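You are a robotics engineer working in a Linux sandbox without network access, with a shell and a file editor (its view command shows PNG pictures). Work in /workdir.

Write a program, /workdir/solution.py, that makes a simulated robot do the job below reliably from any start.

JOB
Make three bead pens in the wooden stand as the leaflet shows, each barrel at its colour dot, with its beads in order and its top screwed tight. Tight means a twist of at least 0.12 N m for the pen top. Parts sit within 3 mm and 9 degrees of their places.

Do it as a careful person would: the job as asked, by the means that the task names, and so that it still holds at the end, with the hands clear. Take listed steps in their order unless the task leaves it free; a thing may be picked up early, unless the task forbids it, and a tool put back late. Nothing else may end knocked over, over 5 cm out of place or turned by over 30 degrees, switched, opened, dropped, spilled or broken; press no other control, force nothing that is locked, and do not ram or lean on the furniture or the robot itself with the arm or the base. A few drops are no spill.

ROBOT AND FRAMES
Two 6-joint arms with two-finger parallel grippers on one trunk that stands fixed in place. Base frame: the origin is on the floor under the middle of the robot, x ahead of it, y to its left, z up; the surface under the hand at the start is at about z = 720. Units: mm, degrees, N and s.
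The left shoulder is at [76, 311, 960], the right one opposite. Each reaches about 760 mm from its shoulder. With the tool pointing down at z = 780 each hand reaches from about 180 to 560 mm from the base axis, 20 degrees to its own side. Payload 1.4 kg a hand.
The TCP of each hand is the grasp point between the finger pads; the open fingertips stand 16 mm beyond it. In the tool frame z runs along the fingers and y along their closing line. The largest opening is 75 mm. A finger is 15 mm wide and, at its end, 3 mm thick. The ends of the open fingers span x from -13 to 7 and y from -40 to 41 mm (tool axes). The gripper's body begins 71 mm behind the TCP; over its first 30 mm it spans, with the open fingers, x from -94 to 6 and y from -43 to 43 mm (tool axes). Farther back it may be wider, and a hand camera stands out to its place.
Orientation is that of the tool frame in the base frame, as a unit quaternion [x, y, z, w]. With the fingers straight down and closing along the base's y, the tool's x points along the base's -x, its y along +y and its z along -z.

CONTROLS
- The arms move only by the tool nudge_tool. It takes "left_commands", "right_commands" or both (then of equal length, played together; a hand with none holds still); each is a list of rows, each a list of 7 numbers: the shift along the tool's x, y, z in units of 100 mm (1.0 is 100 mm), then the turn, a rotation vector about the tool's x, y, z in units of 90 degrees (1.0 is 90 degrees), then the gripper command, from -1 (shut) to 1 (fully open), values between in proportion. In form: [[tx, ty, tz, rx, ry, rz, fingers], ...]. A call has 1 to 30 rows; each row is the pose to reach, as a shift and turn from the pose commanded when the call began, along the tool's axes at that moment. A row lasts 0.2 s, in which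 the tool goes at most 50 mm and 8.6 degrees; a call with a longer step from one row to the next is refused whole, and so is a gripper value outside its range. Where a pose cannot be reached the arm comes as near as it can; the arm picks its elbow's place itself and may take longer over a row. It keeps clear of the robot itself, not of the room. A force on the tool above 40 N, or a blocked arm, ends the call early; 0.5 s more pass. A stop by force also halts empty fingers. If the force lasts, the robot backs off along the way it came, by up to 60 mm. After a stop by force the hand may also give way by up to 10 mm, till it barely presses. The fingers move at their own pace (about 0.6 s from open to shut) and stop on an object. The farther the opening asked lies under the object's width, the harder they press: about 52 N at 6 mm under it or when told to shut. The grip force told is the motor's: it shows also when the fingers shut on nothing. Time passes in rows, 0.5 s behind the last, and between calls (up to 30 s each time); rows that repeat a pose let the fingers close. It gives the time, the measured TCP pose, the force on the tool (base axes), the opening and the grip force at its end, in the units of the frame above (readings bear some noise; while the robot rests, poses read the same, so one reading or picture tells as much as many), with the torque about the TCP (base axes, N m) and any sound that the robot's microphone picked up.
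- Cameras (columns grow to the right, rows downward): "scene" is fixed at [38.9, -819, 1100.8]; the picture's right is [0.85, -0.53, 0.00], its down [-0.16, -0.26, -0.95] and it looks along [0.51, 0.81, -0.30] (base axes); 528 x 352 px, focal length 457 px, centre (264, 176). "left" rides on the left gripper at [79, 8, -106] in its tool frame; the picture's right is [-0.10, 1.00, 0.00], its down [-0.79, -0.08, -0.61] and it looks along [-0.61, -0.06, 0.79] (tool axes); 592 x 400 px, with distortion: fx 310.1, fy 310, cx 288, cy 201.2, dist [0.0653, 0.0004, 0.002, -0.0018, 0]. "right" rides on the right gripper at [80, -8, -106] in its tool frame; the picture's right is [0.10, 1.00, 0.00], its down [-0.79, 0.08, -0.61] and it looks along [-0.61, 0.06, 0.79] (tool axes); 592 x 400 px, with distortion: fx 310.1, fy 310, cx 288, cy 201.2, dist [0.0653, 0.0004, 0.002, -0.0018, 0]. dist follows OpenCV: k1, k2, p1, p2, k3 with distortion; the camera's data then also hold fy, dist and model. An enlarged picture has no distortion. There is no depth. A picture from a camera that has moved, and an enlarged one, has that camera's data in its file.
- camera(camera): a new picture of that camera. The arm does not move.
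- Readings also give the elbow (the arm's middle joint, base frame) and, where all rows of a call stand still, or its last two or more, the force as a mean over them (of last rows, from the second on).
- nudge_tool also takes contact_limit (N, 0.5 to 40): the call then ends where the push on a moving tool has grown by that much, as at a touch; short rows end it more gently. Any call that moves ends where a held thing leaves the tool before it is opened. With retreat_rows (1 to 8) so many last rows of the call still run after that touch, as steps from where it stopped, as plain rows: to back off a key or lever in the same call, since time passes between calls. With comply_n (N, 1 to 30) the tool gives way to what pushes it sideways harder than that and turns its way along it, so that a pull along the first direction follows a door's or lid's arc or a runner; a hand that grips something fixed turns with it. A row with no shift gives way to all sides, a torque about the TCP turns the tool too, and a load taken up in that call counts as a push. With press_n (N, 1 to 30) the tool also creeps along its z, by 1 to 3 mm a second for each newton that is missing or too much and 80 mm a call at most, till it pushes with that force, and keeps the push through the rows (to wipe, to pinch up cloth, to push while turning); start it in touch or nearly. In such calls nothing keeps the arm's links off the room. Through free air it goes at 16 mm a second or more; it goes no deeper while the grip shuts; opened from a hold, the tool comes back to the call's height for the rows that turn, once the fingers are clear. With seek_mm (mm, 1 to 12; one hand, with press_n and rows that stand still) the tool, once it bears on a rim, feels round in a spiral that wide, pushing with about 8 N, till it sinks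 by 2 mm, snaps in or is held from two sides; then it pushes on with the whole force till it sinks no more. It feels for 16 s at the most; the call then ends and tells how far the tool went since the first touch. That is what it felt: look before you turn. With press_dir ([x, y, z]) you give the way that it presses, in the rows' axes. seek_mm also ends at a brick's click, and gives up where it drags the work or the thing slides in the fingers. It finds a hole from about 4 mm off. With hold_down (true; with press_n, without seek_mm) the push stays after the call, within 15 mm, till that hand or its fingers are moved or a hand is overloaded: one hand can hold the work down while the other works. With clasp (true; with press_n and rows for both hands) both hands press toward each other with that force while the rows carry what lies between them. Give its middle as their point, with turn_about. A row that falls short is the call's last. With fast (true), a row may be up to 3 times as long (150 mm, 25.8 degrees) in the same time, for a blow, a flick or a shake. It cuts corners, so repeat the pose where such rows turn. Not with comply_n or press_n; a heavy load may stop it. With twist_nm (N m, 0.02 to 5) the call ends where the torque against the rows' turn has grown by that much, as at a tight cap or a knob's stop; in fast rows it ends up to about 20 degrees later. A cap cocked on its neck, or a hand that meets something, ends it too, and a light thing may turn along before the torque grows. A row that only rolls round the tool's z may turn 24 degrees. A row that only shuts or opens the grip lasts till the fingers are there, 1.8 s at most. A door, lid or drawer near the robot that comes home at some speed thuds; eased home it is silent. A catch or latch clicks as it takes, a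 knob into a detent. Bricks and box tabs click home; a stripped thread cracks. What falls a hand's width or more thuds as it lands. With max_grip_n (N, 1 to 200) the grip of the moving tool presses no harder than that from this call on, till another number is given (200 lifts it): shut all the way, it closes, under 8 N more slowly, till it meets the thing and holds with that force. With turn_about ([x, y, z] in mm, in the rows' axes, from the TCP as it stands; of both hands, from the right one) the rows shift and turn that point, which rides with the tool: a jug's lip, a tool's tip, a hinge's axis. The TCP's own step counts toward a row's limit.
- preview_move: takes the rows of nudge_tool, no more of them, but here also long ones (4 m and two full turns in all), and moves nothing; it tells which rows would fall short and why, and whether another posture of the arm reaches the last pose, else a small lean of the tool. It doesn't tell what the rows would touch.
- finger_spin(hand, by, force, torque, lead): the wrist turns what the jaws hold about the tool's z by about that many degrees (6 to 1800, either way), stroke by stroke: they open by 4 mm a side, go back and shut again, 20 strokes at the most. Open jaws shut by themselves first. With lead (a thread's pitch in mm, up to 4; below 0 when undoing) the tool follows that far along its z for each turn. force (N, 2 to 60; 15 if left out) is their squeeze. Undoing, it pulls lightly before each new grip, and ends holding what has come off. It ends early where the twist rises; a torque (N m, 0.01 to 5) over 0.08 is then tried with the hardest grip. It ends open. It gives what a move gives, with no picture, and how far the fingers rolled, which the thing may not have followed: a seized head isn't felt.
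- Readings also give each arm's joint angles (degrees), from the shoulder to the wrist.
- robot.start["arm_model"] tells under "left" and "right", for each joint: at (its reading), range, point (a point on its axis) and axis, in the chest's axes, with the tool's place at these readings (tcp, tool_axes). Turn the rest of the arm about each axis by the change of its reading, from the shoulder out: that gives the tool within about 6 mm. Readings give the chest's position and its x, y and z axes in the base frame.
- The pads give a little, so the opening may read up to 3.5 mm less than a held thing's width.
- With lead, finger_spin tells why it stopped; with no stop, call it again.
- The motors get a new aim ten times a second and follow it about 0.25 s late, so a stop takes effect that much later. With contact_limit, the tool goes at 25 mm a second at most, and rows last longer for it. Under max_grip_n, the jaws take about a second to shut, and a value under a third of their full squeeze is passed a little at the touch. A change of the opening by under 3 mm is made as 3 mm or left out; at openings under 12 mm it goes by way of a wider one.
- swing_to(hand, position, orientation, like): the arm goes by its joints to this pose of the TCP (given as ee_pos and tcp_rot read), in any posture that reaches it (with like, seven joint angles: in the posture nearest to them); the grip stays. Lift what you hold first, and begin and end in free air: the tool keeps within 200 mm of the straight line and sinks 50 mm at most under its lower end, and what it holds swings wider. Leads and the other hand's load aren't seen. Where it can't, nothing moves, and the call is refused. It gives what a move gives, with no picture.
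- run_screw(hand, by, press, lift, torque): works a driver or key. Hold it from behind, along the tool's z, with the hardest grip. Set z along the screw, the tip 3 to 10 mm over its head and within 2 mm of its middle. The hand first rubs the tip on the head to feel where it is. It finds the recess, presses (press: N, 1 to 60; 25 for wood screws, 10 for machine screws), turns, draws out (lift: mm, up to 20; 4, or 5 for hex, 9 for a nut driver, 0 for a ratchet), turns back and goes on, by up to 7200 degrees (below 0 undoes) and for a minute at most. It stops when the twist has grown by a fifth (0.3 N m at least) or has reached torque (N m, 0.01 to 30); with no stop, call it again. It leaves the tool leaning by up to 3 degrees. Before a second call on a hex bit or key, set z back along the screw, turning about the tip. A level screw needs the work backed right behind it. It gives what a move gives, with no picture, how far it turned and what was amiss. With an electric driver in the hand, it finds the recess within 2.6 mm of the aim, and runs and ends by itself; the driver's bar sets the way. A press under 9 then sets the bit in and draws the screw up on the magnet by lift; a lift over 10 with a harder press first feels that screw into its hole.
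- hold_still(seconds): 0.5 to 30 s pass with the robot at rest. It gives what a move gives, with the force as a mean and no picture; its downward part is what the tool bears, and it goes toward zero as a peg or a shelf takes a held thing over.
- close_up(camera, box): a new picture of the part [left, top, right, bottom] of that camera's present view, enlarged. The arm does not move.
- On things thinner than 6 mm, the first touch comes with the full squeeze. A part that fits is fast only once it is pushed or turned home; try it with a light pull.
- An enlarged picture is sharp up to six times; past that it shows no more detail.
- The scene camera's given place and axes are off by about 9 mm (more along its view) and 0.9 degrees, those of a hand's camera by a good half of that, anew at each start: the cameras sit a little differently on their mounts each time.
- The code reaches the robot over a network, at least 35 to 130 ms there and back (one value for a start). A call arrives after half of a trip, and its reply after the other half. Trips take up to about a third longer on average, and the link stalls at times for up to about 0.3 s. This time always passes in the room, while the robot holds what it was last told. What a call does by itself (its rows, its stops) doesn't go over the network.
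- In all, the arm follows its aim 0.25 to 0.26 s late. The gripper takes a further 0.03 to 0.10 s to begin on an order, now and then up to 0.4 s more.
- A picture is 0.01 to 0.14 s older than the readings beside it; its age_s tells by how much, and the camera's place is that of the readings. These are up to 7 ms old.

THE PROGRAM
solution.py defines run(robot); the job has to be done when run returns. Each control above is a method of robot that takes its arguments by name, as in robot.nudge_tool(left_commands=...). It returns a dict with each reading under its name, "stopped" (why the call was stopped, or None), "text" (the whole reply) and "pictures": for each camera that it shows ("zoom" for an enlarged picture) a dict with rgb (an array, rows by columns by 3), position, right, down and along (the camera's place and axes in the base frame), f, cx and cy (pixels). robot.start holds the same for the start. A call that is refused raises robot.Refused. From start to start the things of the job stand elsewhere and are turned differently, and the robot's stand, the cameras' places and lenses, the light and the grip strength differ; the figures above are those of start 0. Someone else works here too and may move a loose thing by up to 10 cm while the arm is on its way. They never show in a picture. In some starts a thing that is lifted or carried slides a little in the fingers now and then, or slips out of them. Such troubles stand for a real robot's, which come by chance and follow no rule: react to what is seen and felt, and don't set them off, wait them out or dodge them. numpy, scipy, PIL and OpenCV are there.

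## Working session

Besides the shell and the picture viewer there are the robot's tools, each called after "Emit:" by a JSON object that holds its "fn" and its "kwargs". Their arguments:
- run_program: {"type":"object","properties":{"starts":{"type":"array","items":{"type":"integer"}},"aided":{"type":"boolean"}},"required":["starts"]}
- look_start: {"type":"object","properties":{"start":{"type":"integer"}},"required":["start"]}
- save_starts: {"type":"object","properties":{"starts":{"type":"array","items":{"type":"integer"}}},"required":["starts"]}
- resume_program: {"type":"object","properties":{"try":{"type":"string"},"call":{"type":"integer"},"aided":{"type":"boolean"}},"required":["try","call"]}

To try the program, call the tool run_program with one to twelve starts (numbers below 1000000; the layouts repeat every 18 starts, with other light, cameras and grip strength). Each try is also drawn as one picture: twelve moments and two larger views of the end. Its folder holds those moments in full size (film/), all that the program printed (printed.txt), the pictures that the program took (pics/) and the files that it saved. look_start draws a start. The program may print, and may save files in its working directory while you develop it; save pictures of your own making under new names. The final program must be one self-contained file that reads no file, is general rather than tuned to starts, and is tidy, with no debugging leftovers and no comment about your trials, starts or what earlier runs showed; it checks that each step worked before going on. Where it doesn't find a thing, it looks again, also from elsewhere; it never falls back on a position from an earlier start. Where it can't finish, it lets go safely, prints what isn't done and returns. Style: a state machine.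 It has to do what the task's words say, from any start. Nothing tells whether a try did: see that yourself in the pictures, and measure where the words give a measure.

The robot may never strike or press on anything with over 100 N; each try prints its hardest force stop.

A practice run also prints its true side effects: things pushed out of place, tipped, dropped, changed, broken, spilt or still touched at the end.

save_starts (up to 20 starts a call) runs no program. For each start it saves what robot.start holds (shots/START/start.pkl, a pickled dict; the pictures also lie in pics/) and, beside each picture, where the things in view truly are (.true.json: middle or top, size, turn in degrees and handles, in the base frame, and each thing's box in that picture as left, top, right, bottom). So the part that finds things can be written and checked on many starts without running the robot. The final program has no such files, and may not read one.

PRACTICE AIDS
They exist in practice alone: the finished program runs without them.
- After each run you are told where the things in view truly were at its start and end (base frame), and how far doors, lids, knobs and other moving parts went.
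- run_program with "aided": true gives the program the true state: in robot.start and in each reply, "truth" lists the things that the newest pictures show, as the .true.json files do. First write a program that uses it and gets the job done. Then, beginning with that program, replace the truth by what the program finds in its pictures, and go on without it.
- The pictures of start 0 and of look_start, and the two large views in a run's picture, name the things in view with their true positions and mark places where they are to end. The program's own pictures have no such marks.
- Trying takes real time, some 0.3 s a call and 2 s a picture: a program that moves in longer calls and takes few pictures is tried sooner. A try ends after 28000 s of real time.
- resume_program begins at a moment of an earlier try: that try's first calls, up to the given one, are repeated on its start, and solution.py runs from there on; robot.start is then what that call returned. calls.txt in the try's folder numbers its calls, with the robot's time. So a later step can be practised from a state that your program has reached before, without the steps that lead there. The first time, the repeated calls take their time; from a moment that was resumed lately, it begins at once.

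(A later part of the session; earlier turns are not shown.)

```bash
cd /workdir; cat src/20_view.py src/30_find.py
```

```text
# ---------------------------------------------------------------- pictures

class View:
    """A picture of a hand camera, placed in the room by that arm's present calibration."""

    def __init__(self, arm, q, picture):
        self.arm, self.q = arm, q
        self.rgb = np.asarray(picture["rgb"])
        self.f = picture["f"]
        self.centre = np.array([picture["cx"], picture["cy"]]) - 0.5
        self.size = np.array(self.rgb.shape[1::-1])
        self.place()

    def place(self):
        self.at, self.axes = self.arm.camera_pose(self.q)

    def project(self, points):
        local = (points - self.at) @ self.axes
        return self.centre + self.f * local[..., :2] / np.maximum(local[..., 2:], 1.0)

    def ray(self, pixels):
        flat = (np.asarray(pixels, float) - self.centre) / self.f
        return unit(np.concatenate([flat, np.ones_like(flat[..., :1])], -1) @ self.axes.T)

    def on_level(self, pixels, z):
        ray = self.ray(pixels)
        return self.at + ray * ((z - self.at[2]) / np.minimum(ray[..., 2:], -1e-3))

    def planes(self, pixel):
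        """The upright and the sloping plane through a pixel's ray, each as its normal and a point."""
        ray = self.ray(pixel)
        right = unit(np.cross(ray, UP))
        return [(right, self.at), (np.cross(right, ray), self.at)]

    def scale(self, point):
        """Pixels per mm at a point."""
        return self.f / np.maximum((point - self.at) @ self.axes[:, 2], 1.0)

    def shows(self, points, margin=0.0):
        """Whether points lie in the picture, with a margin in mm."""
        pixels, border = self.project(points), margin * self.scale(points)[..., None]
        return np.all((pixels >= border) & (pixels <= self.size - 1 - border), axis=-1)

    def warp(self, corner, across, down, shape):
        """The picture on a flat grid of the room, in units of the mat's colour."""
        lens = np.array([[self.f, 0, self.centre[0]], [0, self.f, self.centre[1]], [0, 0, 1]])
        grid = lens @ self.axes.T @ np.c_[across, down, corner - self.at]
        middle = corner + across * shape[0] / 2 + down * shape[1] / 2
        shrink = self.scale(middle) * np.linalg.norm(across)
        rgb = self.rgb.astype(np.float32)
        if shrink > 1.3:
            rgb = cv2.GaussianBlur(rgb, (0, 0), 0.4 * shrink)
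        flat = cv2.warpPerspective(rgb, grid, tuple(int(n) for n in shape),
                                   flags=cv2.INTER_LINEAR | cv2.WARP_INVERSE_MAP, borderMode=cv2.BORDER_REPLICATE)
        return flat / np.float32(self.arm.white)


class Plan:
    """A view laid onto a level plane of the room."""

    def __init__(self, view, z, detail, bounds=BENCH):
        self.view, self.detail = view, detail
        corners = view.on_level(np.array([[0, 0], [1, 0], [0, 1], [1, 1]]) * (view.size - 1), z)[:, :2]
        low, high = np.clip(corners.min(0), *bounds), np.clip(corners.max(0), *bounds)
        self.corner = np.r_[low, z]
        shape = np.maximum((high - low) * detail, 8)
        self.image = view.warp(self.corner, np.array([1, 0, 0]) / detail, np.array([0, 1, 0]) / detail, shape)

    def points(self, columns, rows):
        return self.corner + np.stack([columns, rows, np.zeros_like(rows)], -1) / self.detail

    def peaks(self, score, least, apart, margin):
        """The places of the score's peaks, the highest first."""
        size = 2 * int(apart * self.detail) + 1
        rows, columns = np.nonzero((score > least) & (score >= cv2.dilate(score, np.ones((size, size)))))
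        order = np.argsort(-score[rows, columns])
        points = self.points(columns[order], rows[order])
        return points[self.view.shows(points, margin)]


class Patch:
    """The part of a view round a point, seen square on, upright and at a fixed scale.

    Places in it are given in mm to the right of and above that point.
    """

    def __init__(self, view, point, half=(20.0, 20.0), detail=4.0):
        self.view, self.point, self.detail = view, point, detail
        self.distance = np.linalg.norm(point - view.at)
        self.along = (point - view.at) / self.distance
        self.right = unit(np.cross(self.along, UP))
        self.up = np.cross(self.right, self.along)
        self.middle = np.rint(np.array(half) * detail)
        self.image = view.warp(self.room(self.middle * [-1, 1] / detail), self.right / detail,
                               -self.up / detail, 2 * self.middle + 1)

    def room(self, places):
        return self.point + places[..., :1] * self.right + places[..., 1:] * self.up

    def flat(self, points):
        out = points - self.view.at
        return np.stack([out @ self.right, out @ self.up], -1) * (self.distance / (out @ self.along))[..., None]

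    def pixel(self, places):
        return self.view.project(self.room(places))

    def sample(self, places, image=None):
        image = self.image if image is None else image
        grid = np.float32(self.middle + places * [1, -1] * self.detail).reshape(1, -1, 2)
        values = cv2.remap(image, grid, None, cv2.INTER_LINEAR, borderMode=cv2.BORDER_REPLICATE)
        return values.reshape(places.shape[:-1] + image.shape[2:])

    def blurred(self, mm):
        return cv2.GaussianBlur(self.image, (0, 0), mm * self.detail)

    def shifted(self, image, places, reach):
        """For each place the square of the image round it."""
        span = int(reach * self.detail)
        padded = np.pad(image, [(span, span)] * 2 + [(0, 0)] * (image.ndim - 2), mode="edge")
        at = np.clip(np.rint(self.middle + places * [1, -1] * self.detail), 0, 2 * self.middle).astype(int)
        return np.array([padded[row:row + 2 * span + 1, column:column + 2 * span + 1] for column, row in at])

    def summit(self, score):
        """The shift at which a square of scores is highest, and that score."""
        at, best = summit(score)
        return (at - len(score) // 2) * [1, -1] / self.detail, best

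    @cached_property
    def slopes(self):
        """The structure tensor of the colours (right-right, right-up, up-up)."""
        down, across = np.gradient(self.blurred(1 / self.detail) * self.detail, axis=(0, 1))
        return np.stack([(across * across).mean(-1), -(across * down).mean(-1), (down * down).mean(-1)], -1)

    def hide(self, outline, margin=0.8):
        """Leaves the edges in and next to an outline out of all matching."""
        mask = np.zeros(self.image.shape[:2], np.uint8)
        corners = np.int32(np.rint(self.middle + outline * [1, -1] * self.detail))
        cv2.fillPoly(mask, [corners], 1)
        cv2.polylines(mask, [corners], True, 1, int(2 * margin * self.detail))
        self.slopes[mask > 0] = 0

    def edges(self, places, normals, reach, faint=0.04):
        """For each place and each shift, how clear an edge with that place's normal shows there."""
        xx, xy, yy = np.moveaxis(self.shifted(self.slopes, places, reach), -1, 0)
        nx, ny = np.float32(normals).T[:, :, None, None]
        square = nx * nx * xx + 2 * nx * ny * xy + ny * ny * yy
        strength = np.sqrt(xx + yy)
        return np.clip(3 * square / (xx + yy + 1e-9) - 2, 0, 1) * strength / (strength + faint)

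    def match(self, places, normals, reach):
        """The shift at which an outline lies best on the edges, and the share of it that does."""
        return self.summit(self.edges(places, normals, reach).mean(0))


def summit(score):
    """Column and row of the highest score, between the pixels, and that score."""
    row, column = np.unravel_index(score.argmax(), score.shape)
    near = np.pad(score, 1, mode="reflect")[row:row + 3, column:column + 3]
    fine = [(a - c) / min(2 * (a - 2 * b + c), -1e-9) for a, b, c in (near[1], near[:, 1])]
    return np.array([column, row]) + fine, score[row, column]


def moved(planes, shift):
    return [(normal, at + shift) for normal, at in planes]


def meeting(planes, guess, leeway=(8.0, 8.0, 8.0)):
    """The point that lies best on the planes, and near the guess where they leave it free."""
    normals = np.array([normal for normal, _ in planes])
    misses = np.array([normal @ (at - guess) for normal, at in planes])
    return guess + np.linalg.solve(normals.T @ normals + np.diag((0.3 / np.array(leeway)) ** 2), normals.T @ misses)


def rim(places, count=56):
    """Evenly spaced points on the convex outline of places, and their outward normals."""
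    hull = cv2.convexHull(np.float32(places))[:, 0].astype(float)
    hull = np.vstack([hull, hull[:1]])
    run = np.r_[0, np.cumsum(np.linalg.norm(np.diff(hull, axis=0), axis=1))]

    def walk(lead):
        stops = (np.arange(count) + lead) % count * run[-1] / count
        return np.c_[np.interp(stops, run, hull[:, 0]), np.interp(stops, run, hull[:, 1])]

    return walk(0), unit(walk(0.4) - walk(-0.4)) @ np.array([[0, -1], [1, 0]])

# ---------------------------------------------------------------- finding things in a view

@dataclass
class Seen:
    """A thing in a view: anchor is the point of it that shows at pixel."""
    kind: str
    view: View
    pixel: np.ndarray
    anchor: np.ndarray
    score: float
    axis: np.ndarray = None


def mat_colour(views):
    pixels = np.vstack([view.rgb[::4, ::4].reshape(-1, 3) for view in views]).astype(float)
    plain = (pixels.min(1) > 0.72 * pixels.max(1)) & (pixels.max(1) > 70)
    return np.median(pixels[plain], 0)


def colour_gap(colours, reference):
    """How unlike two colours are, with little weight on their brightness."""
    gap = np.log(colours + 0.15) - np.log(np.asarray(reference) + 0.15)
    shade = gap.mean(-1, keepdims=True)
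    return np.linalg.norm(gap - 0.72 * shade, axis=-1)


def likeness(colours, reference):
    """1 where the hue and depth of a colour are the reference's, 0 for greys and other hues."""
    tint, wanted = (np.log(c + 0.15) - np.log(c + 0.15).mean(-1, keepdims=True)
                    for c in (colours, np.float32(reference)))
    share = tint @ wanted / (wanted @ wanted)
    stray = np.linalg.norm(tint - share[..., None] * wanted, axis=-1) / np.linalg.norm(wanted)
    return np.clip(share - 0.8 * stray, 0, 0.7) / 0.7


def dark_spots(view, z, radius, least):
    """Places on a level where a dark disc of this radius has a brighter ring all round it."""
    plan = Plan(view, z, 4 / radius)
    light = np.log(cv2.GaussianBlur(plan.image.max(-1), (0, 0), 1.5) + 0.06)
    ring = np.zeros((15, 15), np.uint8)
    cv2.circle(ring, (7, 7), 7, 1)
    return plan.peaks(cv2.erode(light, ring) - light, least, 2 * radius, 1.8 * radius)


def lumps(view):
    """Places on the mat where something small and compact shows."""
    plan = Plan(view, MAT_Z + 7, 1.5)
    down, across = np.gradient(cv2.GaussianBlur(plan.image, (0, 0), 0.8), axis=(0, 1))
    xx, xy, yy = (cv2.GaussianBlur((a * b).mean(-1), (0, 0), 7) for a, b in
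                  ((across, across), (across, down), (down, down)))
    return plan.peaks(np.sqrt(np.abs((xx + yy) / 2 - np.hypot((xx - yy) / 2, xy))), 0.008, 8, 6)


def hole_in(patch, mouth, radius, reach):
    """Where a dark upright hole near mouth shows in the patch, and how much darker than its rim it is."""
    def ring(size):
        return patch.flat(mouth + circle(size * radius, count=20))

    light = patch.blurred(radius / 8).max(-1)
    inner, outer = (patch.shifted(np.sqrt(light), ring(size), reach).mean(0) for size in (0.75, 1.3))
    shift, _ = patch.summit(outer - inner)
    dark, bright = (patch.sample(ring(size) + shift, light) + 0.06 for size in (0.5, 1.7))
    return patch.flat(mouth) + shift, np.log(np.quantile(bright, 0.1) / np.median(dark))


def fit_outline(patch, centre, shape, reach, axis=UP):
    """The shift, the score and the facing at which a part's outline fits best."""
    facings = np.arange(0, 60, 10) if shape is FACETED and abs(axis[2]) > 0.9 else [heading(axis)]
    return max((patch.match(*rim(patch.flat(centre + shape.hull(facing) @ frame(axis).T)), reach) + (facing,)
                for facing in facings), key=lambda fit: fit[1])


def body_colour(patch, place, radius):
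    return np.median(patch.sample(place + np.vstack([circle(k * radius)[:, :2] for k in (0.4, 0.6, 0.8)])), 0)


def upright_bead(view, mouth):
    """The bead whose hole shows near mouth, or None."""
    patch = Patch(view, mouth, (20, 22))
    place, depth = hole_in(patch, mouth, BORE, 1.5)
    if depth < 0.5:
        return None
    pixel, best = patch.pixel(place), None
    colour = body_colour(patch, place + patch.flat(mouth - 5 * UP), 6.5)
    for kind, (shape, reference) in KINDS.items():
        gap = colour_gap(colour, reference)
        if gap < 0.45 and shape is not CAP:
            anchor = view.on_level(pixel, MAT_Z + shape.height / 2 + shape.mouth)
            score = fit_outline(patch, anchor - shape.mouth * UP, shape, 0.75)[1] - 0.35 * gap
            if best is None or score > best.score:
                best = Seen(kind, view, pixel, anchor, score, UP)
    return best if best and best.score > 0.3 and view.shows(best.anchor - 4 * UP, 6) else None


def upright_beads(view):
    beads = (upright_bead(view, mouth) for mouth in dark_spots(view, MAT_Z + 12, BORE, 0.25)[:25])
    return [bead for bead in beads if bead]


def part_near(view, kind, centre, reach):
    """A part of this kind that lies any way up, by its outline and its colour; or None."""
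    shape, reference = KINDS[kind]
    patch = Patch(view, centre, (14 + reach, 15 + reach))
    if shape in (ROUND, FACETED):
        shift, score = patch.match(*rim(circle(7.8)[:, :2]), reach)
    else:
        shift, score, _ = fit_outline(patch, centre, shape, reach)
    if score < 0.25 or colour_gap(body_colour(patch, shift, 0.4 * shape.width), reference) > 0.4:
        return None
    if shape is CAP:
        light = patch.sample(shift + np.vstack([circle(r)[:, :2] for r in (1.5, 3, 4.5)])).mean(-1)
        if light.std() < 0.12 * light.mean():
            return None
        fits = [fit_outline(patch, centre, CAP, reach, lying)[:2] for lying in level(np.arange(0, 180, 15))]
        shift, score = max(fits + [(shift, score)], key=lambda fit: fit[1])
    if score < 0.33 or not view.shows(patch.room(shift), 8):
        return None
    return Seen(kind, view, patch.pixel(shift), view.on_level(patch.pixel(shift), centre[2]), score)


def likely_places(view, kind):
    """Where a view shows a blob of a kind's colour or, for the grey kinds, any lump."""
    reference = KINDS[kind][1]
    if np.ptp(reference) < 0.2:
        return lumps(view)
    plan = Plan(view, MAT_Z + 7, 1.0)
    like = likeness(plan.image, reference)
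    return plan.peaks(cv2.GaussianBlur(like, (0, 0), 3) - cv2.GaussianBlur(like, (0, 0), 12), 0.25, 8, 6)


def resting_axis(sightings, shape):
    """The axis of a part in close views, toward its upper or closed end, and how well its outline then fits."""
    slopes = {ROUND: (35, 46, 57, 68, 79, 90), FACETED: (51, 90)}.get(shape, (90,))
    axes = [UP, -UP] + [turn(UP, yaw) @ turn((0, 1, 0), slope) @ UP for slope in slopes for yaw in range(0, 360, 10)]
    outlines, holes = np.zeros((2, len(axes)))
    for seen in sightings:
        patch = Patch(seen.view, seen.anchor, detail=6.0)
        light = patch.blurred(0.25).max(-1) + 0.06
        for k, axis in enumerate(axes):
            shift, score, _ = fit_outline(patch, seen.anchor, shape, 1.5, axis)
            outlines[k] += score / len(sightings)
            for end in (-1,) if shape is CAP else (-1, 1):
                rings = (seen.anchor + circle(size * BORE, end * shape.mouth) @ frame(axis).T for size in (0.5, 1.6))
                inner, outer = (patch.sample(patch.flat(ring) + shift, light) for ring in rings)
                hole = np.clip(np.log(np.quantile(outer, 0.2) / np.median(inner)), 0, 0.8) - 0.2
                holes[k] += hole * np.clip(-3 * end * axis @ patch.along - 0.5, 0, 1) / len(sightings)
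    best = np.argmax(outlines + holes / (1 if shape is ROUND else 3))
    dbg('  axis', np.round(axes[best], 2).tolist(), outlines[best], holes[best], outlines[:2])
    return axes[best] if shape is CAP or axes[best][2] > -0.5 else UP, outlines[best]


def likest(colour, kinds, most):
    """The kind that has this colour, or None."""
    gap, kind = min((colour_gap(colour, KINDS[kind][1]), kind) for kind in kinds)
    return kind if gap < most else None


def sockets(view):
    """The holes of the stand, each named after the colour of its dot."""
    found = []
    for mouth in dark_spots(view, STAND_TOP_Z - 1, SOCKET_RADIUS, 0.6)[:8]:
        patch = Patch(view, mouth, (30, 45))
        place, depth = hole_in(patch, mouth, SOCKET_RADIUS, 2.5)
        wood = patch.sample(place + patch.flat(mouth + circle(13.0)))
        if depth < 0.7 or np.quantile(colour_gap(wood, (1.0, 0.72, 0.42)), 0.8) > 0.3:
            continue
        pixel = patch.pixel(place)
        anchor = view.on_level(pixel, STAND_TOP_Z - 1)
        dot = anchor + DOT_FROM_SOCKET + np.linspace(-14, 14, 15)[:, None] * UP
        colours = patch.sample(patch.flat(dot))
        colour = np.median(colours[np.argsort(colours[:, 2] / colours.sum(1))[-5:]], 0)
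        kind = likest(colour * 0.9 / colour.max(), LEAFLET, 0.5)
        if kind and view.shows(dot[7], 5):
            found.append(Seen(kind + " socket", view, pixel, anchor, depth))
    return found


def barrel_near(view, kind, end, reach, axis=-UP, leans=(0,)):
    """The end of a barrel's coloured part, which runs from there along axis; or None."""
    patch = Patch(view, end, (36 + reach, 36 + reach) if len(leans) > 1 else (12 + reach, 34 + reach))
    like, best = likeness(patch.blurred(0.15), KINDS[kind][1]), (0.25, None, None)
    for lean in leans:
        way = turn(patch.along, lean) @ axis
        side = unit(np.cross(patch.along, way))
        arc = np.radians(np.linspace(-55, 55, 10))[:, None]
        outward = np.vstack([np.repeat([side, -side], 12, 0), np.sin(arc) * side + np.cos(arc) * np.cross(side, way)
                             * -np.sign(np.cross(side, way) @ patch.along)])
        lengths = np.r_[np.tile(np.linspace(2, 32, 12), 2), np.zeros(10)]
        places = patch.flat(end + BARREL_RADIUS * outward + lengths[:, None] * way)
        normals = unit(patch.flat(end + np.vstack([outward[:24], np.tile(-way, (10, 1))])))
        inner, outer = (patch.shifted(like, places + k * normals, reach) for k in (-0.9, 0.9))
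        shift, step = patch.summit((inner - outer).mean(0))
        body = patch.sample(patch.flat(end + np.arange(8, 32, 3)[:, None] * way) + shift, like)
        if step > best[0] and np.median(body) > 0.5:
            best = step, patch.pixel(shift), way
    step, pixel, way = best
    if way is None or not view.shows(end, 8):
        return None
    return Seen(kind + " barrel", view, pixel, view.on_level(pixel, end[2]), step, way)


def barrels_near(view, neck):
    """The upright barrels that have their necks level with this one and within 150 mm of it."""
    plan = Plan(view, neck[2], 1.0, neck[:2] + [[-150], [150]])
    levels = [view.warp(plan.corner - down * UP, *np.eye(3)[:2], plan.image.shape[1::-1])
              for down in (-12, 6, 14, 22, 30, 38)]
    found = []
    for kind in LEAFLET:
        like = [likeness(image, KINDS[kind][1]) for image in levels]
        score = cv2.GaussianBlur(np.min(like[1:], 0) - like[0], (0, 0), 1.5)
        barrels = [barrel_near(view, kind, point, 8) for point in plan.peaks(score, 0.3, 20, 8)[:3]]
        found += sorted(filter(None, barrels), key=lambda seen: seen.score)[-1:]
    return found


def fingertip(view, side, width):
    """One fingertip against a light ground; its anchor is in the tool's frame."""
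    detail = 6
    tip = FINGERTIP * [1, side, 1] + [0, side * width / 2, 0]
    p, rot = view.arm.true_pose(view.q)
    corner, outward, back = p + rot @ (tip + [0, -20 * side, 26]), side * rot[:, 1] / detail, -rot[:, 2] / detail
    light = view.warp(corner, outward, back, (40 * detail, 52 * detail)).max(-1)
    ground = cv2.dilate(cv2.GaussianBlur(light, (0, 0), 2), np.ones((15, 15)))
    dark = np.clip((0.85 - light / np.maximum(ground, 0.5)) / 0.55, 0, 1)
    _, labels = cv2.connectedComponents(np.uint8(dark > 0.5))
    dark *= cv2.dilate(np.uint8(np.isin(labels, labels[-1]) & (labels > 0)), np.ones((7, 7)))
    y, z = np.meshgrid(np.arange(-30, 31) / detail, np.arange(-24, 31) / detail)
    wedge = np.clip(0.5 + 2.5 * np.minimum.reduce([z, 1.4 + 0.28 * z - y, 1.4 + 0.12 * z + y]), 0, 1)
    misfit = cv2.matchTemplate(dark, np.float32(wedge), cv2.TM_SQDIFF) / wedge.sum()
    (column, row), score = summit(-misfit)
    if score < -0.25:
        return None
    return Seen("tip", view, view.project(corner + (column + 30) * outward + (row + 24) * back), tip, 1 + score)


def rod_near(view, tip, length, reach, end=True):
    """The tip of an upright rod of which so much is bare, or None. Without its end in view only sideways."""
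    patch = Patch(view, tip, (6 + reach, length + 8), detail=7.0)
    drop, best = -patch.flat(tip - length * UP)[1], (0, None)
    for lean in np.arange(-0.06, 0.061, 0.02) if length > 12 else [0.0]:
        def sides(heights):
            places = np.array([(lean * h + side * ROD_RADIUS, h) for h in heights for side in (-1, 1)])
            return patch.edges(places, np.tile([1, 0], (len(places), 1)), reach, 0.08).reshape(len(heights), 2, -1)

        score = sides(np.linspace(-drop, -1.5, 12)).mean(0).prod(0) ** 0.5
        side = int(np.sqrt(len(score)))
        if end:
            dome = level(np.arange(30, 151, 20))[:, :2]
            cap = patch.edges(dome * [1.3, 1.5] - [0, 1.4], dome, reach, 0.08).mean(0).ravel()
            score = 0.7 * score + 0.3 * cap - 0.25 * sides(np.linspace(0.6, 2.4, 4)).mean((0, 1))
        else:
            score = score - np.repeat(np.abs(np.arange(side) - side // 2), side)
        shift, score = patch.summit(score.reshape(side, side))
        best = max(best, (score, shift), key=lambda fit: fit[0])
    return Seen("rod", view, patch.pixel(best[1]), tip, best[0]) if best[0] > 0.3 else None


def finger_near(patch, p, rot, width, reach):
    """The shift and score at which the other hand's nearer finger fits best, and its outline there."""
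    side = np.sign((patch.view.at - p) @ rot[:, 1])
    skin = finger_points(width)
    skin = skin[(skin[:, 1] * side > 0) & (skin[:, 2] > -15)]
    outline, normals = rim(patch.flat(p + skin @ rot.T), 120)
    end = np.linalg.norm(outline - patch.flat(p + rot @ [0, side * width / 2, 16]), axis=1) < 17
    light = np.log(patch.blurred(0.2).max(-1) + 0.1)
    inner, outer = (patch.shifted(light, outline[end] + k * normals[end], reach) for k in (-0.45, 0.45))
    deep = patch.shifted(light, outline[end] - 2 * normals[end], reach)
    shift, score = patch.summit((np.tanh(outer - inner) * np.clip(-2 * deep - 0.4, 0, 1)).mean(0))
    return shift, score, outline + shift
```

```bash
cd /workdir; cat src/40_calibrate.py; cat dev/hooks.py dev/r2.py dev/ed.py dev/ms.py dev/pp.py; cat b.sh
```

```text
# ---------------------------------------------------------------- calibration

@dataclass(eq=False)
class Mark:
    """A point that stands still in the room, at a height known to within leeway."""
    at: np.ndarray
    leeway: float
    z: float = field(init=False)

    def __post_init__(self):
        self.at, self.z = np.array(self.at), self.at[2]


class Calibration:
    """Fits the errors of both arms and the places of marks to all that the cameras saw."""

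    def __init__(self, arms):
        self.arms = arms
        self.sightings = []
        self.spans = []

    def add(self, seen, mark=None, noise=0.4):
        """Notes a sighting of a mark or, without one, of a point of the camera's own hand."""
        view = seen.view
        slope = (seen.pixel - view.centre) / view.f
        self.sightings.append((view.arm, view.q, slope, mark, seen.anchor, noise))

    def solve(self, rounds=4):
        marks = list(dict.fromkeys(s[3] for s in self.sightings if s[3] is not None))
        count = len(Arm.USUAL_ERRORS)
        first = count * len(self.arms)
        prior = np.r_[np.tile(Arm.USUAL_ERRORS, len(self.arms)), np.ravel([(*m.at[:2], m.z) for m in marks])]
        spread = np.r_[np.tile(Arm.ERROR_SPREAD, len(self.arms)), np.ravel([(100, 100, m.leeway) for m in marks])]
        x = np.r_[np.ravel([arm.errors for arm in self.arms]), np.ravel([m.at for m in marks])]
        for _ in range(rounds):
            firmness = 1 / (spread ** 2 + (prior - x) ** 2 / 6)
            normal, pull = np.diag(firmness), (prior - x) * firmness
            self.misses = []
            for k, arm in enumerate(self.arms):
                own = [s for s in self.sightings if s[0] is arm]
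                if own:
                    columns = np.array([first + 3 * marks.index(s[3]) if s[3] else -1 for s in own])
                    miss, jac = self.linearise(arm, own, x, slice(k * count, (k + 1) * count), columns)
                    weight = np.repeat(1 / (1 + (miss ** 2).sum(1) / 4), 2)
                    normal += jac.T @ (jac * weight[:, None])
                    pull -= jac.T @ (miss.ravel() * weight)
                    self.misses.append(miss)
            for a, b, length in self.spans:
                i, j = (first + 3 * marks.index(mark) for mark in (a, b))
                between, row = x[j:j + 3] - x[i:i + 3], np.zeros(len(x))
                row[i:i + 3], row[j:j + 3] = -unit(between), unit(between)
                normal += np.outer(row, row) / 0.1 ** 2
                pull += row * (length - np.linalg.norm(between)) / 0.1 ** 2
            x = x + np.linalg.solve(normal, pull)
        for k, arm in enumerate(self.arms):
            arm.errors = x[k * count:(k + 1) * count]
        for mark, at in zip(marks, x[first:].reshape(-1, 3)):
            mark.at = at

    @staticmethod
    def linearise(arm, sightings, x, errors, columns):
        """The misses of one arm's sightings, in units of their noise, and how they change with x."""
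        _, q, slopes, _, anchors, noise = (np.array(column) for column in zip(*sightings))
        fixed = columns >= 0
        spots = x[columns[:, None] + np.arange(3)]

        def misses(values, shift=0.0):
            p, rot = arm.true_pose(q, values)
            at, axes = arm.camera_pose(q, values)
            points = np.where(fixed[:, None], spots + shift, p + np.einsum("nij,nj->ni", rot, anchors))
            local = np.einsum("ni,nij->nj", points - at, axes)
            return (local[:, :2] - slopes * local[:, 2:]) / (noise * np.sqrt(1 + (slopes ** 2).sum(1)))[:, None]

        miss = misses(x[errors])
        jac = np.zeros(miss.shape + x.shape)
        for k, step in enumerate(np.eye(len(x[errors])) * 1e-3):
            jac[:, :, errors.start + k] = (misses(x[errors] + step) - miss) * 1e3
        for k, step in enumerate(np.eye(3)):
            jac[fixed, :, columns[fixed] + k] = (misses(x[errors], step) - miss)[fixed]
        return miss, jac.reshape(-1, len(x))

import pickle,time,os,io
np.set_printoptions(precision=2,suppress=True,linewidth=160)
VIEWS=[]; CALLS=[]; TAG=['']; ARMS={}
_vi=View.__init__
def _vinit(self,arm,q,picture):
    _vi(self,arm,q,picture)
    VIEWS.append(dict(side=arm.side,q=q.copy(),errors=arm.errors.copy(),white=arm.white.copy(),width=arm.width,pic={k:v for k,v in picture.items() if k!='rgb'},t=arm.reply['time_s'],tag=caller(),call=COUNT[0]))
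View.__init__=_vinit
COUNT=[0]
_rd=Arm.read
def _read(self,reply):
    _rd(self,reply); p,rot=self.pose()
    if CALLS: CALLS[-1].update(side=self.side,p=p,yt=np.array(yaw_and_tilt(rot)),q=self.q.copy(),aim=self.aim.copy(),aimp=self.true_pose(self.aim)[0],force=self.force,torque=np.array(reply[self.side+'_ft_torque']),w=self.width,sq=self.squeeze)
Arm.read=_read
class Proxy:
    def __init__(s,robot): s._r=robot; s.start=robot.start; s.Refused=robot.Refused
    def __getattr__(s,name):
        f=getattr(s._r,name)
        def g(**k):
            COUNT[0]+=1
            fr=sys._getframe(1); st=[]
            while fr and len(st)<5: st.append(fr.f_code.co_name); fr=fr.f_back
            e=dict(n=COUNT[0],name=name,tag=TAG[0],stack='<'.join(st),rows=len(k.get('left_commands',k.get('right_commands',[])))); CALLS.append(e)
            r=f(**k)
            e.update(t=r.get('time_s'),stopped=r.get('stopped'),notes=[l for l in r['text'].split('\n') if not l.startswith(('left_','right_','time_s','chest'))][:4] if name not in('close_up','camera') else [],truth=r.get('truth'))
            return r
        return g
import sys
def save_log(robot,**more):
    pickle.dump(dict(views=VIEWS,calls=CALLS,start=START[0],**more),open('log.pkl','wb'))
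START=[None]
def wrap_robot(robot):
    START[0]=robot.start; return Proxy(robot)
def _names(): return {id(v):k for k,v in globals().items() if isinstance(v,(type,Shape)) and getattr(v,'__module__','')==View.__module__}
def snap(obj,label=''):
    names=_names()
    class P(pickle.Pickler):
        def persistent_id(s,o):
            if isinstance(o,Proxy): return 'robot'
            if isinstance(o,type) and o.__name__=='Refused': return 'refused'
            if isinstance(o,np.ndarray) and o.ndim==3 and o.dtype==np.uint8: return 'none'
            return names.get(id(o))
    with open('snap_%d.pkl'%COUNT[0],'wb') as f: P(f,4).dump((obj,COUNT[0],START[0]))
    if label: print('snap',COUNT[0],label)
def unsnap(robot,path):
    class U(pickle.Unpickler):
        def persistent_load(s,k): return robot if k=='robot' else robot.Refused if k=='refused' else None if k=='none' else globals()[k]
        def find_class(s,m,n): return robot.Refused if n.endswith('Refused') else super().find_class(m,n)
    obj,COUNT[0],START[0]=U(open(path,'rb')).load(); return obj
def show(arm,tag=''):
    p,rot=arm.pose(); r=arm.reply
    print(tag,r['time_s'],arm.side[0],p,np.array(yaw_and_tilt(rot)),'F',arm.force,'w',arm.width,arm.squeeze,r['stopped'] or '')
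def tell(robot,name,near,tag=''):
    for cam in ('left','right','scene'):
        T=robot.camera(camera=cam).get('truth') or []
        c=[t for t in T if name in t['name'] and np.linalg.norm(np.array(t['centre'])-near)<35]
        if c: break
    print('  truth',tag,[(t['name'],t['centre'],t['tilt'],t['yaw']) for t in c])
def resume(robot):
    import glob
    for f in sorted(glob.glob('/workdir/runs/*/snap_*.pkl'),key=os.path.getmtime)[::-1][:60]:
        try: obj=unsnap(robot,f)
        except Exception as e: continue
        if all(np.abs(np.array(robot.start[a.side+'_joint angles'])[JOINTS]-a.q).max()<0.6 for a in obj.arms) and abs(max(a.reply['time_s'] for a in obj.arms)-robot.start['time_s'])<3:
            print('resumed',f); return obj
    raise SystemExit('no snapshot')
DBG=[]
def dbg(*a):
    TAG[0]=' '.join(str(x) for x in a[:2] if isinstance(x,str))
    line='%4d '%COUNT[0]+' '.join('%.2f'%x if isinstance(x,(float,np.floating)) else str(np.round(x,1)) if isinstance(x,np.ndarray) else str(x) for x in a)
    open('dbg.txt','a').write(line+'\n')
def caller():
    fr=sys._getframe(2)
    while fr.f_code.co_name in('look','<listcomp>','<genexpr>','_vinit'): fr=fr.f_back
    return fr.f_code.co_name
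def STATE(arm):
    if 'truth' not in arm.reply: return
    v=arm.look(4,at=arm.locate(HEEL)-20*UP); T=CALLS[-1]['truth'] or []; p=arm.locate(HEEL)
    c=[t for t in T if np.linalg.norm(np.array(t['centre'])[:2]-p[:2])<20 and ('top' in t['name'] or 'barrel' in t['name'])]
    dbg('  st',[(t['name'][4],t['centre'],t['foot_top_z'],t['yaw']) for t in c])
def HOOK(job,state): pass

class Abort(Exception): pass
_t0=time.time(); TROUBLES=[0]; ONLY=['teal']
def HOOK(job,state):
    n=state.__name__
    if n=='choose': snap(job); save_log(job.arms[0].robot)
    if n=='recover': TROUBLES[0]+=1
    if TROUBLES[0]>7: raise Abort('too many troubles')
    if n=='choose' and ONLY and all(p.layers==5 or p in job.given_up for p in job.room.pens):
        job.given_up+=[p for p in job.room.pens if p.colour not in ONLY]
def run(robot):
    robot=wrap_robot(robot)
    try: Job(robot).run()
    except Abort as e: print('ABORT',e)
    finally: save_log(robot)
def sub(p,pairs):
    p='/workdir/src/'+p; s=open(p).read()
    for a,b in pairs:
        assert s.count(a)==1,(p,a,s.count(a))
        s=s.replace(a,b)
    open(p,'w').write(s)
def between(p,start,end,new):
    p='/workdir/src/'+p; s=open(p).read(); a=s.index(start); b=s.index(end,a) if end else len(s)
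    open(p,'w').write(s[:a]+new+s[b:])
from sn import *
import cv2
def lazy(run):
    L=pickle.load(open('/workdir/runs/%s/log.pkl'%run,'rb'))
    files=sorted(glob.glob('/workdir/runs/%s/pics/*_zoom.png'%run),key=lambda f:int(os.path.basename(f).split('_')[0]))[-len(L['views']):]
    for pic in L['start']['pictures'].values():
        if pic['rgb'] is None: pic['rgb']=np.zeros((400,592,3),np.uint8)
    V={v['call']:(f,v) for f,v in zip(files,L['views'])}
    def view(call):
        f,v=V[call]; arm=S.Arm(Fake(L['start']),v['side']); arm.errors=v['errors']; arm.white=v['white']; arm.q=v['q']; arm.width=v['width']
        w=S.View(arm,v['q'],dict(v['pic'],rgb=np.array(Image.open(f).convert('RGB')))); w.tag=v['tag']; w.call=call; return w
    return L,V,view
def before(run,call):
    f=max((f for f in glob.glob('/workdir/runs/%s/snap_*.pkl'%run) if int(re.findall(r'(\d+)\.pkl',f)[0])<=call),key=lambda f:int(re.findall(r'(\d+)\.pkl',f)[0]))
    return S.unsnap(Fake(None),f)
def draw(patch,*sets,scale=1):
    im=np.uint8(np.clip(patch.image*200,0,255)).copy()
    im=cv2.resize(im,None,fx=scale,fy=scale,interpolation=cv2.INTER_LINEAR)
    for pts,col in sets:
        for p in np.atleast_2d(pts):
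            c=(patch.middle+p*[1,-1]*patch.detail+.5)*scale; cv2.circle(im,(int(c[0]),int(c[1])),1,col,-1)
    return im
def sheet(ims,cols,name='/tmp/m.png'):
    h=max(i.shape[0] for i in ims); w=max(i.shape[1] for i in ims); W=np.zeros((h*((len(ims)+cols-1)//cols),w*min(cols,len(ims)),3),np.uint8)
    for k,i in enumerate(ims): W[k//cols*h:k//cols*h+i.shape[0],k%cols*w:k%cols*w+i.shape[1]]=i
    Image.fromarray(W).save(name)
def label(im,t): cv2.putText(im,t,(2,12),0,0.42,(255,0,0),1); return im
if __name__=='__main__':
    run='035_start36'; L,V,view=lazy(run); ims=[]
    for n in (456,466,472):
        own,side=view(n),view(n+1); j=before(run,n); pen=j.room.pens[2]; arm=own.arm
        p,rot=arm.pose(); centre=p+rot@(S.pinch_points(7,20.)+[-1,0,0])
        patch=S.Patch(side,centre,(30,30),6.0)
        shift,score,outline=S.finger_near(patch,p,rot,arm.width,10); off=patch.room(shift)-centre
        tip=pen.tip+[2.6,2.1,-2]; seen=S.rod_near(side,tip,20,8)
        print(n,shift,score,off,seen.score,side.at,centre, S.yaw_and_tilt(rot))
        ims.append(draw(patch,(outline,(255,0,0)),(patch.flat(tip),(0,0,255)),(patch.flat(side.at+side.ray(seen.pixel)*200),(0,255,0)),(S.rim(patch.flat(centre+off+S.ROUND.hull()))[0],(255,255,0))))
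        patch=S.Patch(own,centre,(30,30),6.0)
        ims.append(draw(patch,(patch.flat(p+S.finger_points(arm.width)@rot.T),(255,0,0)),(patch.flat(tip-off),(0,0,255)),(S.rim(patch.flat(centre+S.ROUND.hull()))[0],(255,255,0))))
    sheet(ims,4)
import sys,pickle,glob,os,re
from PIL import Image,ImageDraw
# usage: pp.py cols scale run:regex ...
cols,sc=int(sys.argv[1]),float(sys.argv[2]); it=[]
for a in sys.argv[3:]:
    run,pat=a.split(':',1); r,n=run.split('_'); run='%s_start%s'%(r,n)
    L=pickle.load(open('/workdir/runs/%s/log.pkl'%run,'rb'))
    files=sorted(glob.glob('/workdir/runs/%s/pics/*_zoom.png'%run),key=lambda f:int(os.path.basename(f).split('_')[0]))[-len(L['views']):]
    it+=[(f,v,n) for f,v in zip(files,L['views'][-len(files):]) if re.search(pat,'%d %s'%(v['call'],v['tag']))]
w,h=int(592*sc),int(400*sc); W=Image.new('RGB',(w*min(cols,len(it)),h*((len(it)+cols-1)//cols))); d=ImageDraw.Draw(W)
for k,(f,v,n) in enumerate(it):
    W.paste(Image.open(f).convert('RGB').rotate(180).resize((w,h),Image.LANCZOS),(k%cols*w,k//cols*h)); d.text((k%cols*w+2,k//cols*h+2),'%s: %d %s %s'%(n,v['call'],v['side'][0],v['tag']),fill=(255,0,0))
W.save('/tmp/m.png'); print(len(it))
#!/bin/bash
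cd /workdir; cat src/[0-8]*.py "$@" > solution.py; python3 -m py_compile solution.py
```

```bash
cd /workdir; cat dev/sn.py dev/st2.py dev/th.py dev/calls.py dev/notes.py; ls dev runs | tr '\n' ' '; du -sh runs; df -h /workdir | tail -1
```

```text
import sys,time,re; sys.path.insert(0,'/workdir/dev')
from data import *
S=build(['/workdir/dev/hooks.py']); S.dbg=lambda *a:None
np.set_printoptions(precision=1,suppress=True,linewidth=200)
def snapshot(run,k=-1):
    f=sorted(glob.glob('/workdir/runs/%s/snap_*.pkl'%run),key=lambda f:int(re.findall(r'(\d+)\.pkl',f)[0]))[k]
    return S.unsnap(Fake(None),f)
import sys; sys.path.insert(0,'/workdir/dev')
from data import *
S=build(); M=[0]
S.dbg=lambda *a: M.__setitem__(0,a[1])
L=pickle.load(open('/workdir/runs/029_start0/log.pkl','rb'))
st=L['start']
for pic in st['pictures'].values():
    if pic['rgb'] is None: pic['rgb']=np.zeros((400,592,3),np.uint8)
robot=Fake(st); arms=[S.Arm(robot,h) for h in('left','right')]
room=S.Room(arms)
import time
def gap(room,pen,a):
    rot=S.attitude(a.yaw,S.HOLD_TILT); q=a.holder.joints_for(pen.waist-rot@S.HOLD_POINT,rot)[0]
    rot=S.attitude(np.linspace(a.first,a.last,10),a.tilt); t=a.turner.joints_for(pen.crown-rot@a.point,rot)[0]
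    return ' g%2d e%d'%(S.apart(S.body(a.holder,q,10),S.body(a.turner,t,22)).min(),t[:,2].min())
for x in (365,465,515,565):
  for y in (-100,0,50):
    room.pens=[S.Pen(c,S.Mark([x,y+(1-i)*70,765],1),True,5) for i,c in enumerate(S.LEAFLET)]; room.align()
    out=[]
    t=time.time()
    for pen in room.pens:
        a=S.stances(room,pen); a=a[0] if a else None
        out.append('%s %4d t%2d %4d..%4d m%4.1f'%(a.holder.side[0],a.yaw,a.tilt,a.first,a.last,M[0])+gap(room,pen,a) if a else 'none %.1f'%M[0])
    print(x,y,' | '.join(out),'%.1fs'%(time.time()-t))
import sys,glob,re,numpy as np
rows=[]
for f in sorted(glob.glob('/workdir/runs/%s_start*/dbg.txt'%sys.argv[1])):
    cur=None
    for l in open(f):
        m=re.search(r'STATE place (\w+) (\w+)',l)
        if m and m[2]!='barrel': cur=dict(n=f.split('start')[1][:-8],call=l.split()[0],kind=m[2],pen=m[1],sunk=[],arcs=[],hov=0,rel=[]); rows.append(cur); prev=''
        elif 'STATE' in l: cur=None
        elif cur:
            if 'sunk' in l: cur['sunk'].append(l.split()[2][0])
            if 'hover' in l: cur['hov']+=1
            m=re.search(r'arc ([\d.]+).*rel \[(.*)\]',l)
            if m:
                cur['arcs'].append(float(m[1]))
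                if len(cur['rel'])<len(cur['sunk']): cur['rel'].append(np.array(m[2].split(),float).tolist())
print(len(rows),'clean',sum(r['sunk']==['T'] for r in rows))
for k in sorted({r['kind'] for r in rows}):
    a=[np.median(r['arcs']) for r in rows if r['kind']==k and r['arcs']]; print(k,np.round(np.sort(a),2).tolist(),'hov',np.mean([r['hov'] for r in rows if r['kind']==k]).round(1))
for r in rows:
    if r['sunk']!=['T'] or not r['rel'] or abs(r['rel'][0][2]+7.5)>3.2: print(r['n'],r['call'],r['kind'],r['pen'],''.join(r['sunk']),r['rel'],np.median(r['arcs']) if r['arcs'] else '')
import sys,pickle,numpy as np
np.set_printoptions(precision=1,suppress=True,linewidth=200)
L=pickle.load(open('/workdir/runs/%s/log.pkl'%sys.argv[1],'rb'))
a,b=int(sys.argv[2]),int(sys.argv[3])
for c in L['calls']:
    if a<=c['n']<=b:
        print(c['n'],c.get('t'),c['name'][:5],c['rows'],c['stack'].replace('play<','')[:34],*([c['side'][0],c['p'],c['yt'],'aim',c['aimp']-c['p'],'F',c['force'],'w',c['w']] if 'p' in c else []),c.get('stopped') or '',[n[:110] for n in c.get("notes",[]) if "allow a turn" not in n] or '')
import sys,pickle,glob,re,numpy as np
np.set_printoptions(precision=0,suppress=True)
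for d in sorted(glob.glob('/workdir/runs/%s_start*'%sys.argv[1])):
    L=pickle.load(open(d+'/log.pkl','rb')); last=None
    for c in L['calls']:
        ns=[n for n in c.get('notes',[]) if n.strip() and 'allow a turn' not in n]+([c['stopped']] if c.get('stopped') else [])
        if ns:
            t=re.sub(r'right hand out of reach, approached as far as the arm can|left hand out of reach, approached as far as the arm can','OOR',' | '.join(ns))[:int(sys.argv[2])]
            key=(re.sub(r'\d+','',t)[:50],c['stack'])
            if key!=last: print(d[-2:],c['n'],c['stack'].replace('play<','')[:32],c.get('side','-')[0],c.get('p'),c.get('yt'),t)
            last=key
dev: an1.py an2.py arm0.py cal.pkl calls.py d1.py d2.py d3.py data.py devlib.py e1.py ed.py g1.py g2.py hooks.py jl.py kin.py ld.py ld2.py lib0.py ms.py notes.py p1.py pics.py pp.py r1.py r2.py s1.py s2.py s3.py s4.py s5.py sheet.py sn.py st1.py st2.py t_barrel.py t_barrel0.py t_bead.py t_motion.py t_pen.py t_screw.py t_survey.py t_survey2.py th.py  runs: 002_start1 003_start0 004_start0 005_start0 006_start0 007_start0 008_start0 008_start8 009_start0 009_start1 009_start4 009_start8 010_start0 010_start1 010_start2 011_start0 011_start13 011_start15 011_start16 011_start17 011_start2 011_start3 011_start5 011_start9 012_start15 012_start3 012_start6 013_start3 014_start3 015_start3 016_start3 017_start0 017_start15 018_start0 019_start11 020_start11 021_start11 022_start11 023_start11 024_start15 025_start15 026_start15 027_start0 028_start0 029_start0 030_start0 031_start0 032_start20 032_start21 032_start24 033_start20 033_start27 033_start33 034_start20 034_start21 034_start24 034_start27 034_start34 035_start36 035_start38 035_start39 035_start41 035_start42 035_start44 035_start45 035_start47 035_start49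 035_start51 035_start52 035_start53 036_start0 037_start0 037_start1 037_start2 037_start3 037_start4 037_start5 1.4G	runs
/dev/vda        252G  2.9G   79G   4% /
```

```bash
cd /workdir; cat dev/g1.py; grep -h "TROUBLE" runs/035_*/dbg.txt | sed 's/^ *[0-9]* //' | sort | uniq -c | sort -rn
```

```text
from sn import *
from collections import Counter
def samples():
    D=[]
    for f in sorted(glob.glob('/workdir/runs/037_start*/probe.pkl')):
        model,chest,axes,out=pickle.load(open(f,'rb'))
        ch={h:S.Chain(model[h],np.array(chest),np.array(axes)) for h in('left','right')}
        for o in out:
            t=o['text']; m=re.search(r'\(row (\d+): ([^;]*); short by ([\d.]+) mm and ([\d.]+)',t)
            o['ch']=ch[o['side']]; o['och']=ch['left' if o['side']=='right' else 'right']
            o['row']=int(m[1]) if m else None; o['why']=m[2] if m else t[:40]; o['short']=(float(m[3]),float(m[4])) if m else None
            D.append(o)
    return D
class A:
    def __init__(s,ch): s.chain=ch
    def bend(s,q): return 0*q
if __name__=='__main__':
    D=samples()
    print(Counter((o['kind'],o['why'],'early' if o['row'] and o['row']<=2 else '') for o in D))
    nf=len(S.finger_points(10)); names=['fing']*nf+['body']*12+['motor']*3+['brack']*5+['cam']*12+['fore']*9+['link']+['wrist']*3
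    G={}
    for o in D:
        if not o['row'] or o['row']<=2: continue
        q=o['Q'][o['row']-2]; c,r=S.body(A(o['ch']),q,o['w'])
        if o['kind']=='plate' and 'body' in o['why']:
            g=S.box_distance(c,*S.PLATE)-r; G.setdefault(('plate',names[g.argmin()]),[]).append((g.min(),o['short'][0]))
        if o['kind']=='arm' and 'other' in o['why']:
            c2,r2=S.body(A(o['och']),o['oq'],o['ow']); d=np.linalg.norm(c[:,None]-c2,axis=-1)-r[:,None]-r2; i,j=np.unravel_index(d.argmin(),d.shape)
            G.setdefault((names[i],names[j]),[]).append((d.min(),o['short'][0]))
    for k,v in sorted(G.items()): v=np.array(v); print(k,len(v),np.quantile(v[:,0],[0,.1,.5,.9,1]),np.quantile(v[:,1],[.1,.5,.9]))
    ch=D[0]['ch']; print(ch.zero); print(ch.points); print(ch.axes); print(ch.tcp); print(ch.tool)
     12 TROUBLE the left fingers are not to be seen
      8 TROUBLE the right arm did not get through
      8 TROUBLE the green part did not come between the fingers
      7 TROUBLE the fingers did not close on the top of the teal pen
      7 TROUBLE no clear way for the left arm
      7 TROUBLE no blue part is to be found
      6 TROUBLE the teal barrel cannot be taken
      6 TROUBLE the right fingers are not to be seen
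      5 TROUBLE the top part did not come between the fingers
      4 TROUBLE the top of the teal pen is not to be seen
      4 TROUBLE no clear way for the right arm
      2 TROUBLE the teal barrel is not to be seen
      2 TROUBLE the rod of the purple pen is not to be seen
      2 TROUBLE the fingers did not close on the teal barrel
      1 TROUBLE the white part is not where it was
      1 TROUBLE the white part does not go on the pink pen
      1 TROUBLE the top of the teal pen does not get tight
      1 TROUBLE the teal barrel is not where it was
      1 TROUBLE the fingers did not close on the top part
```

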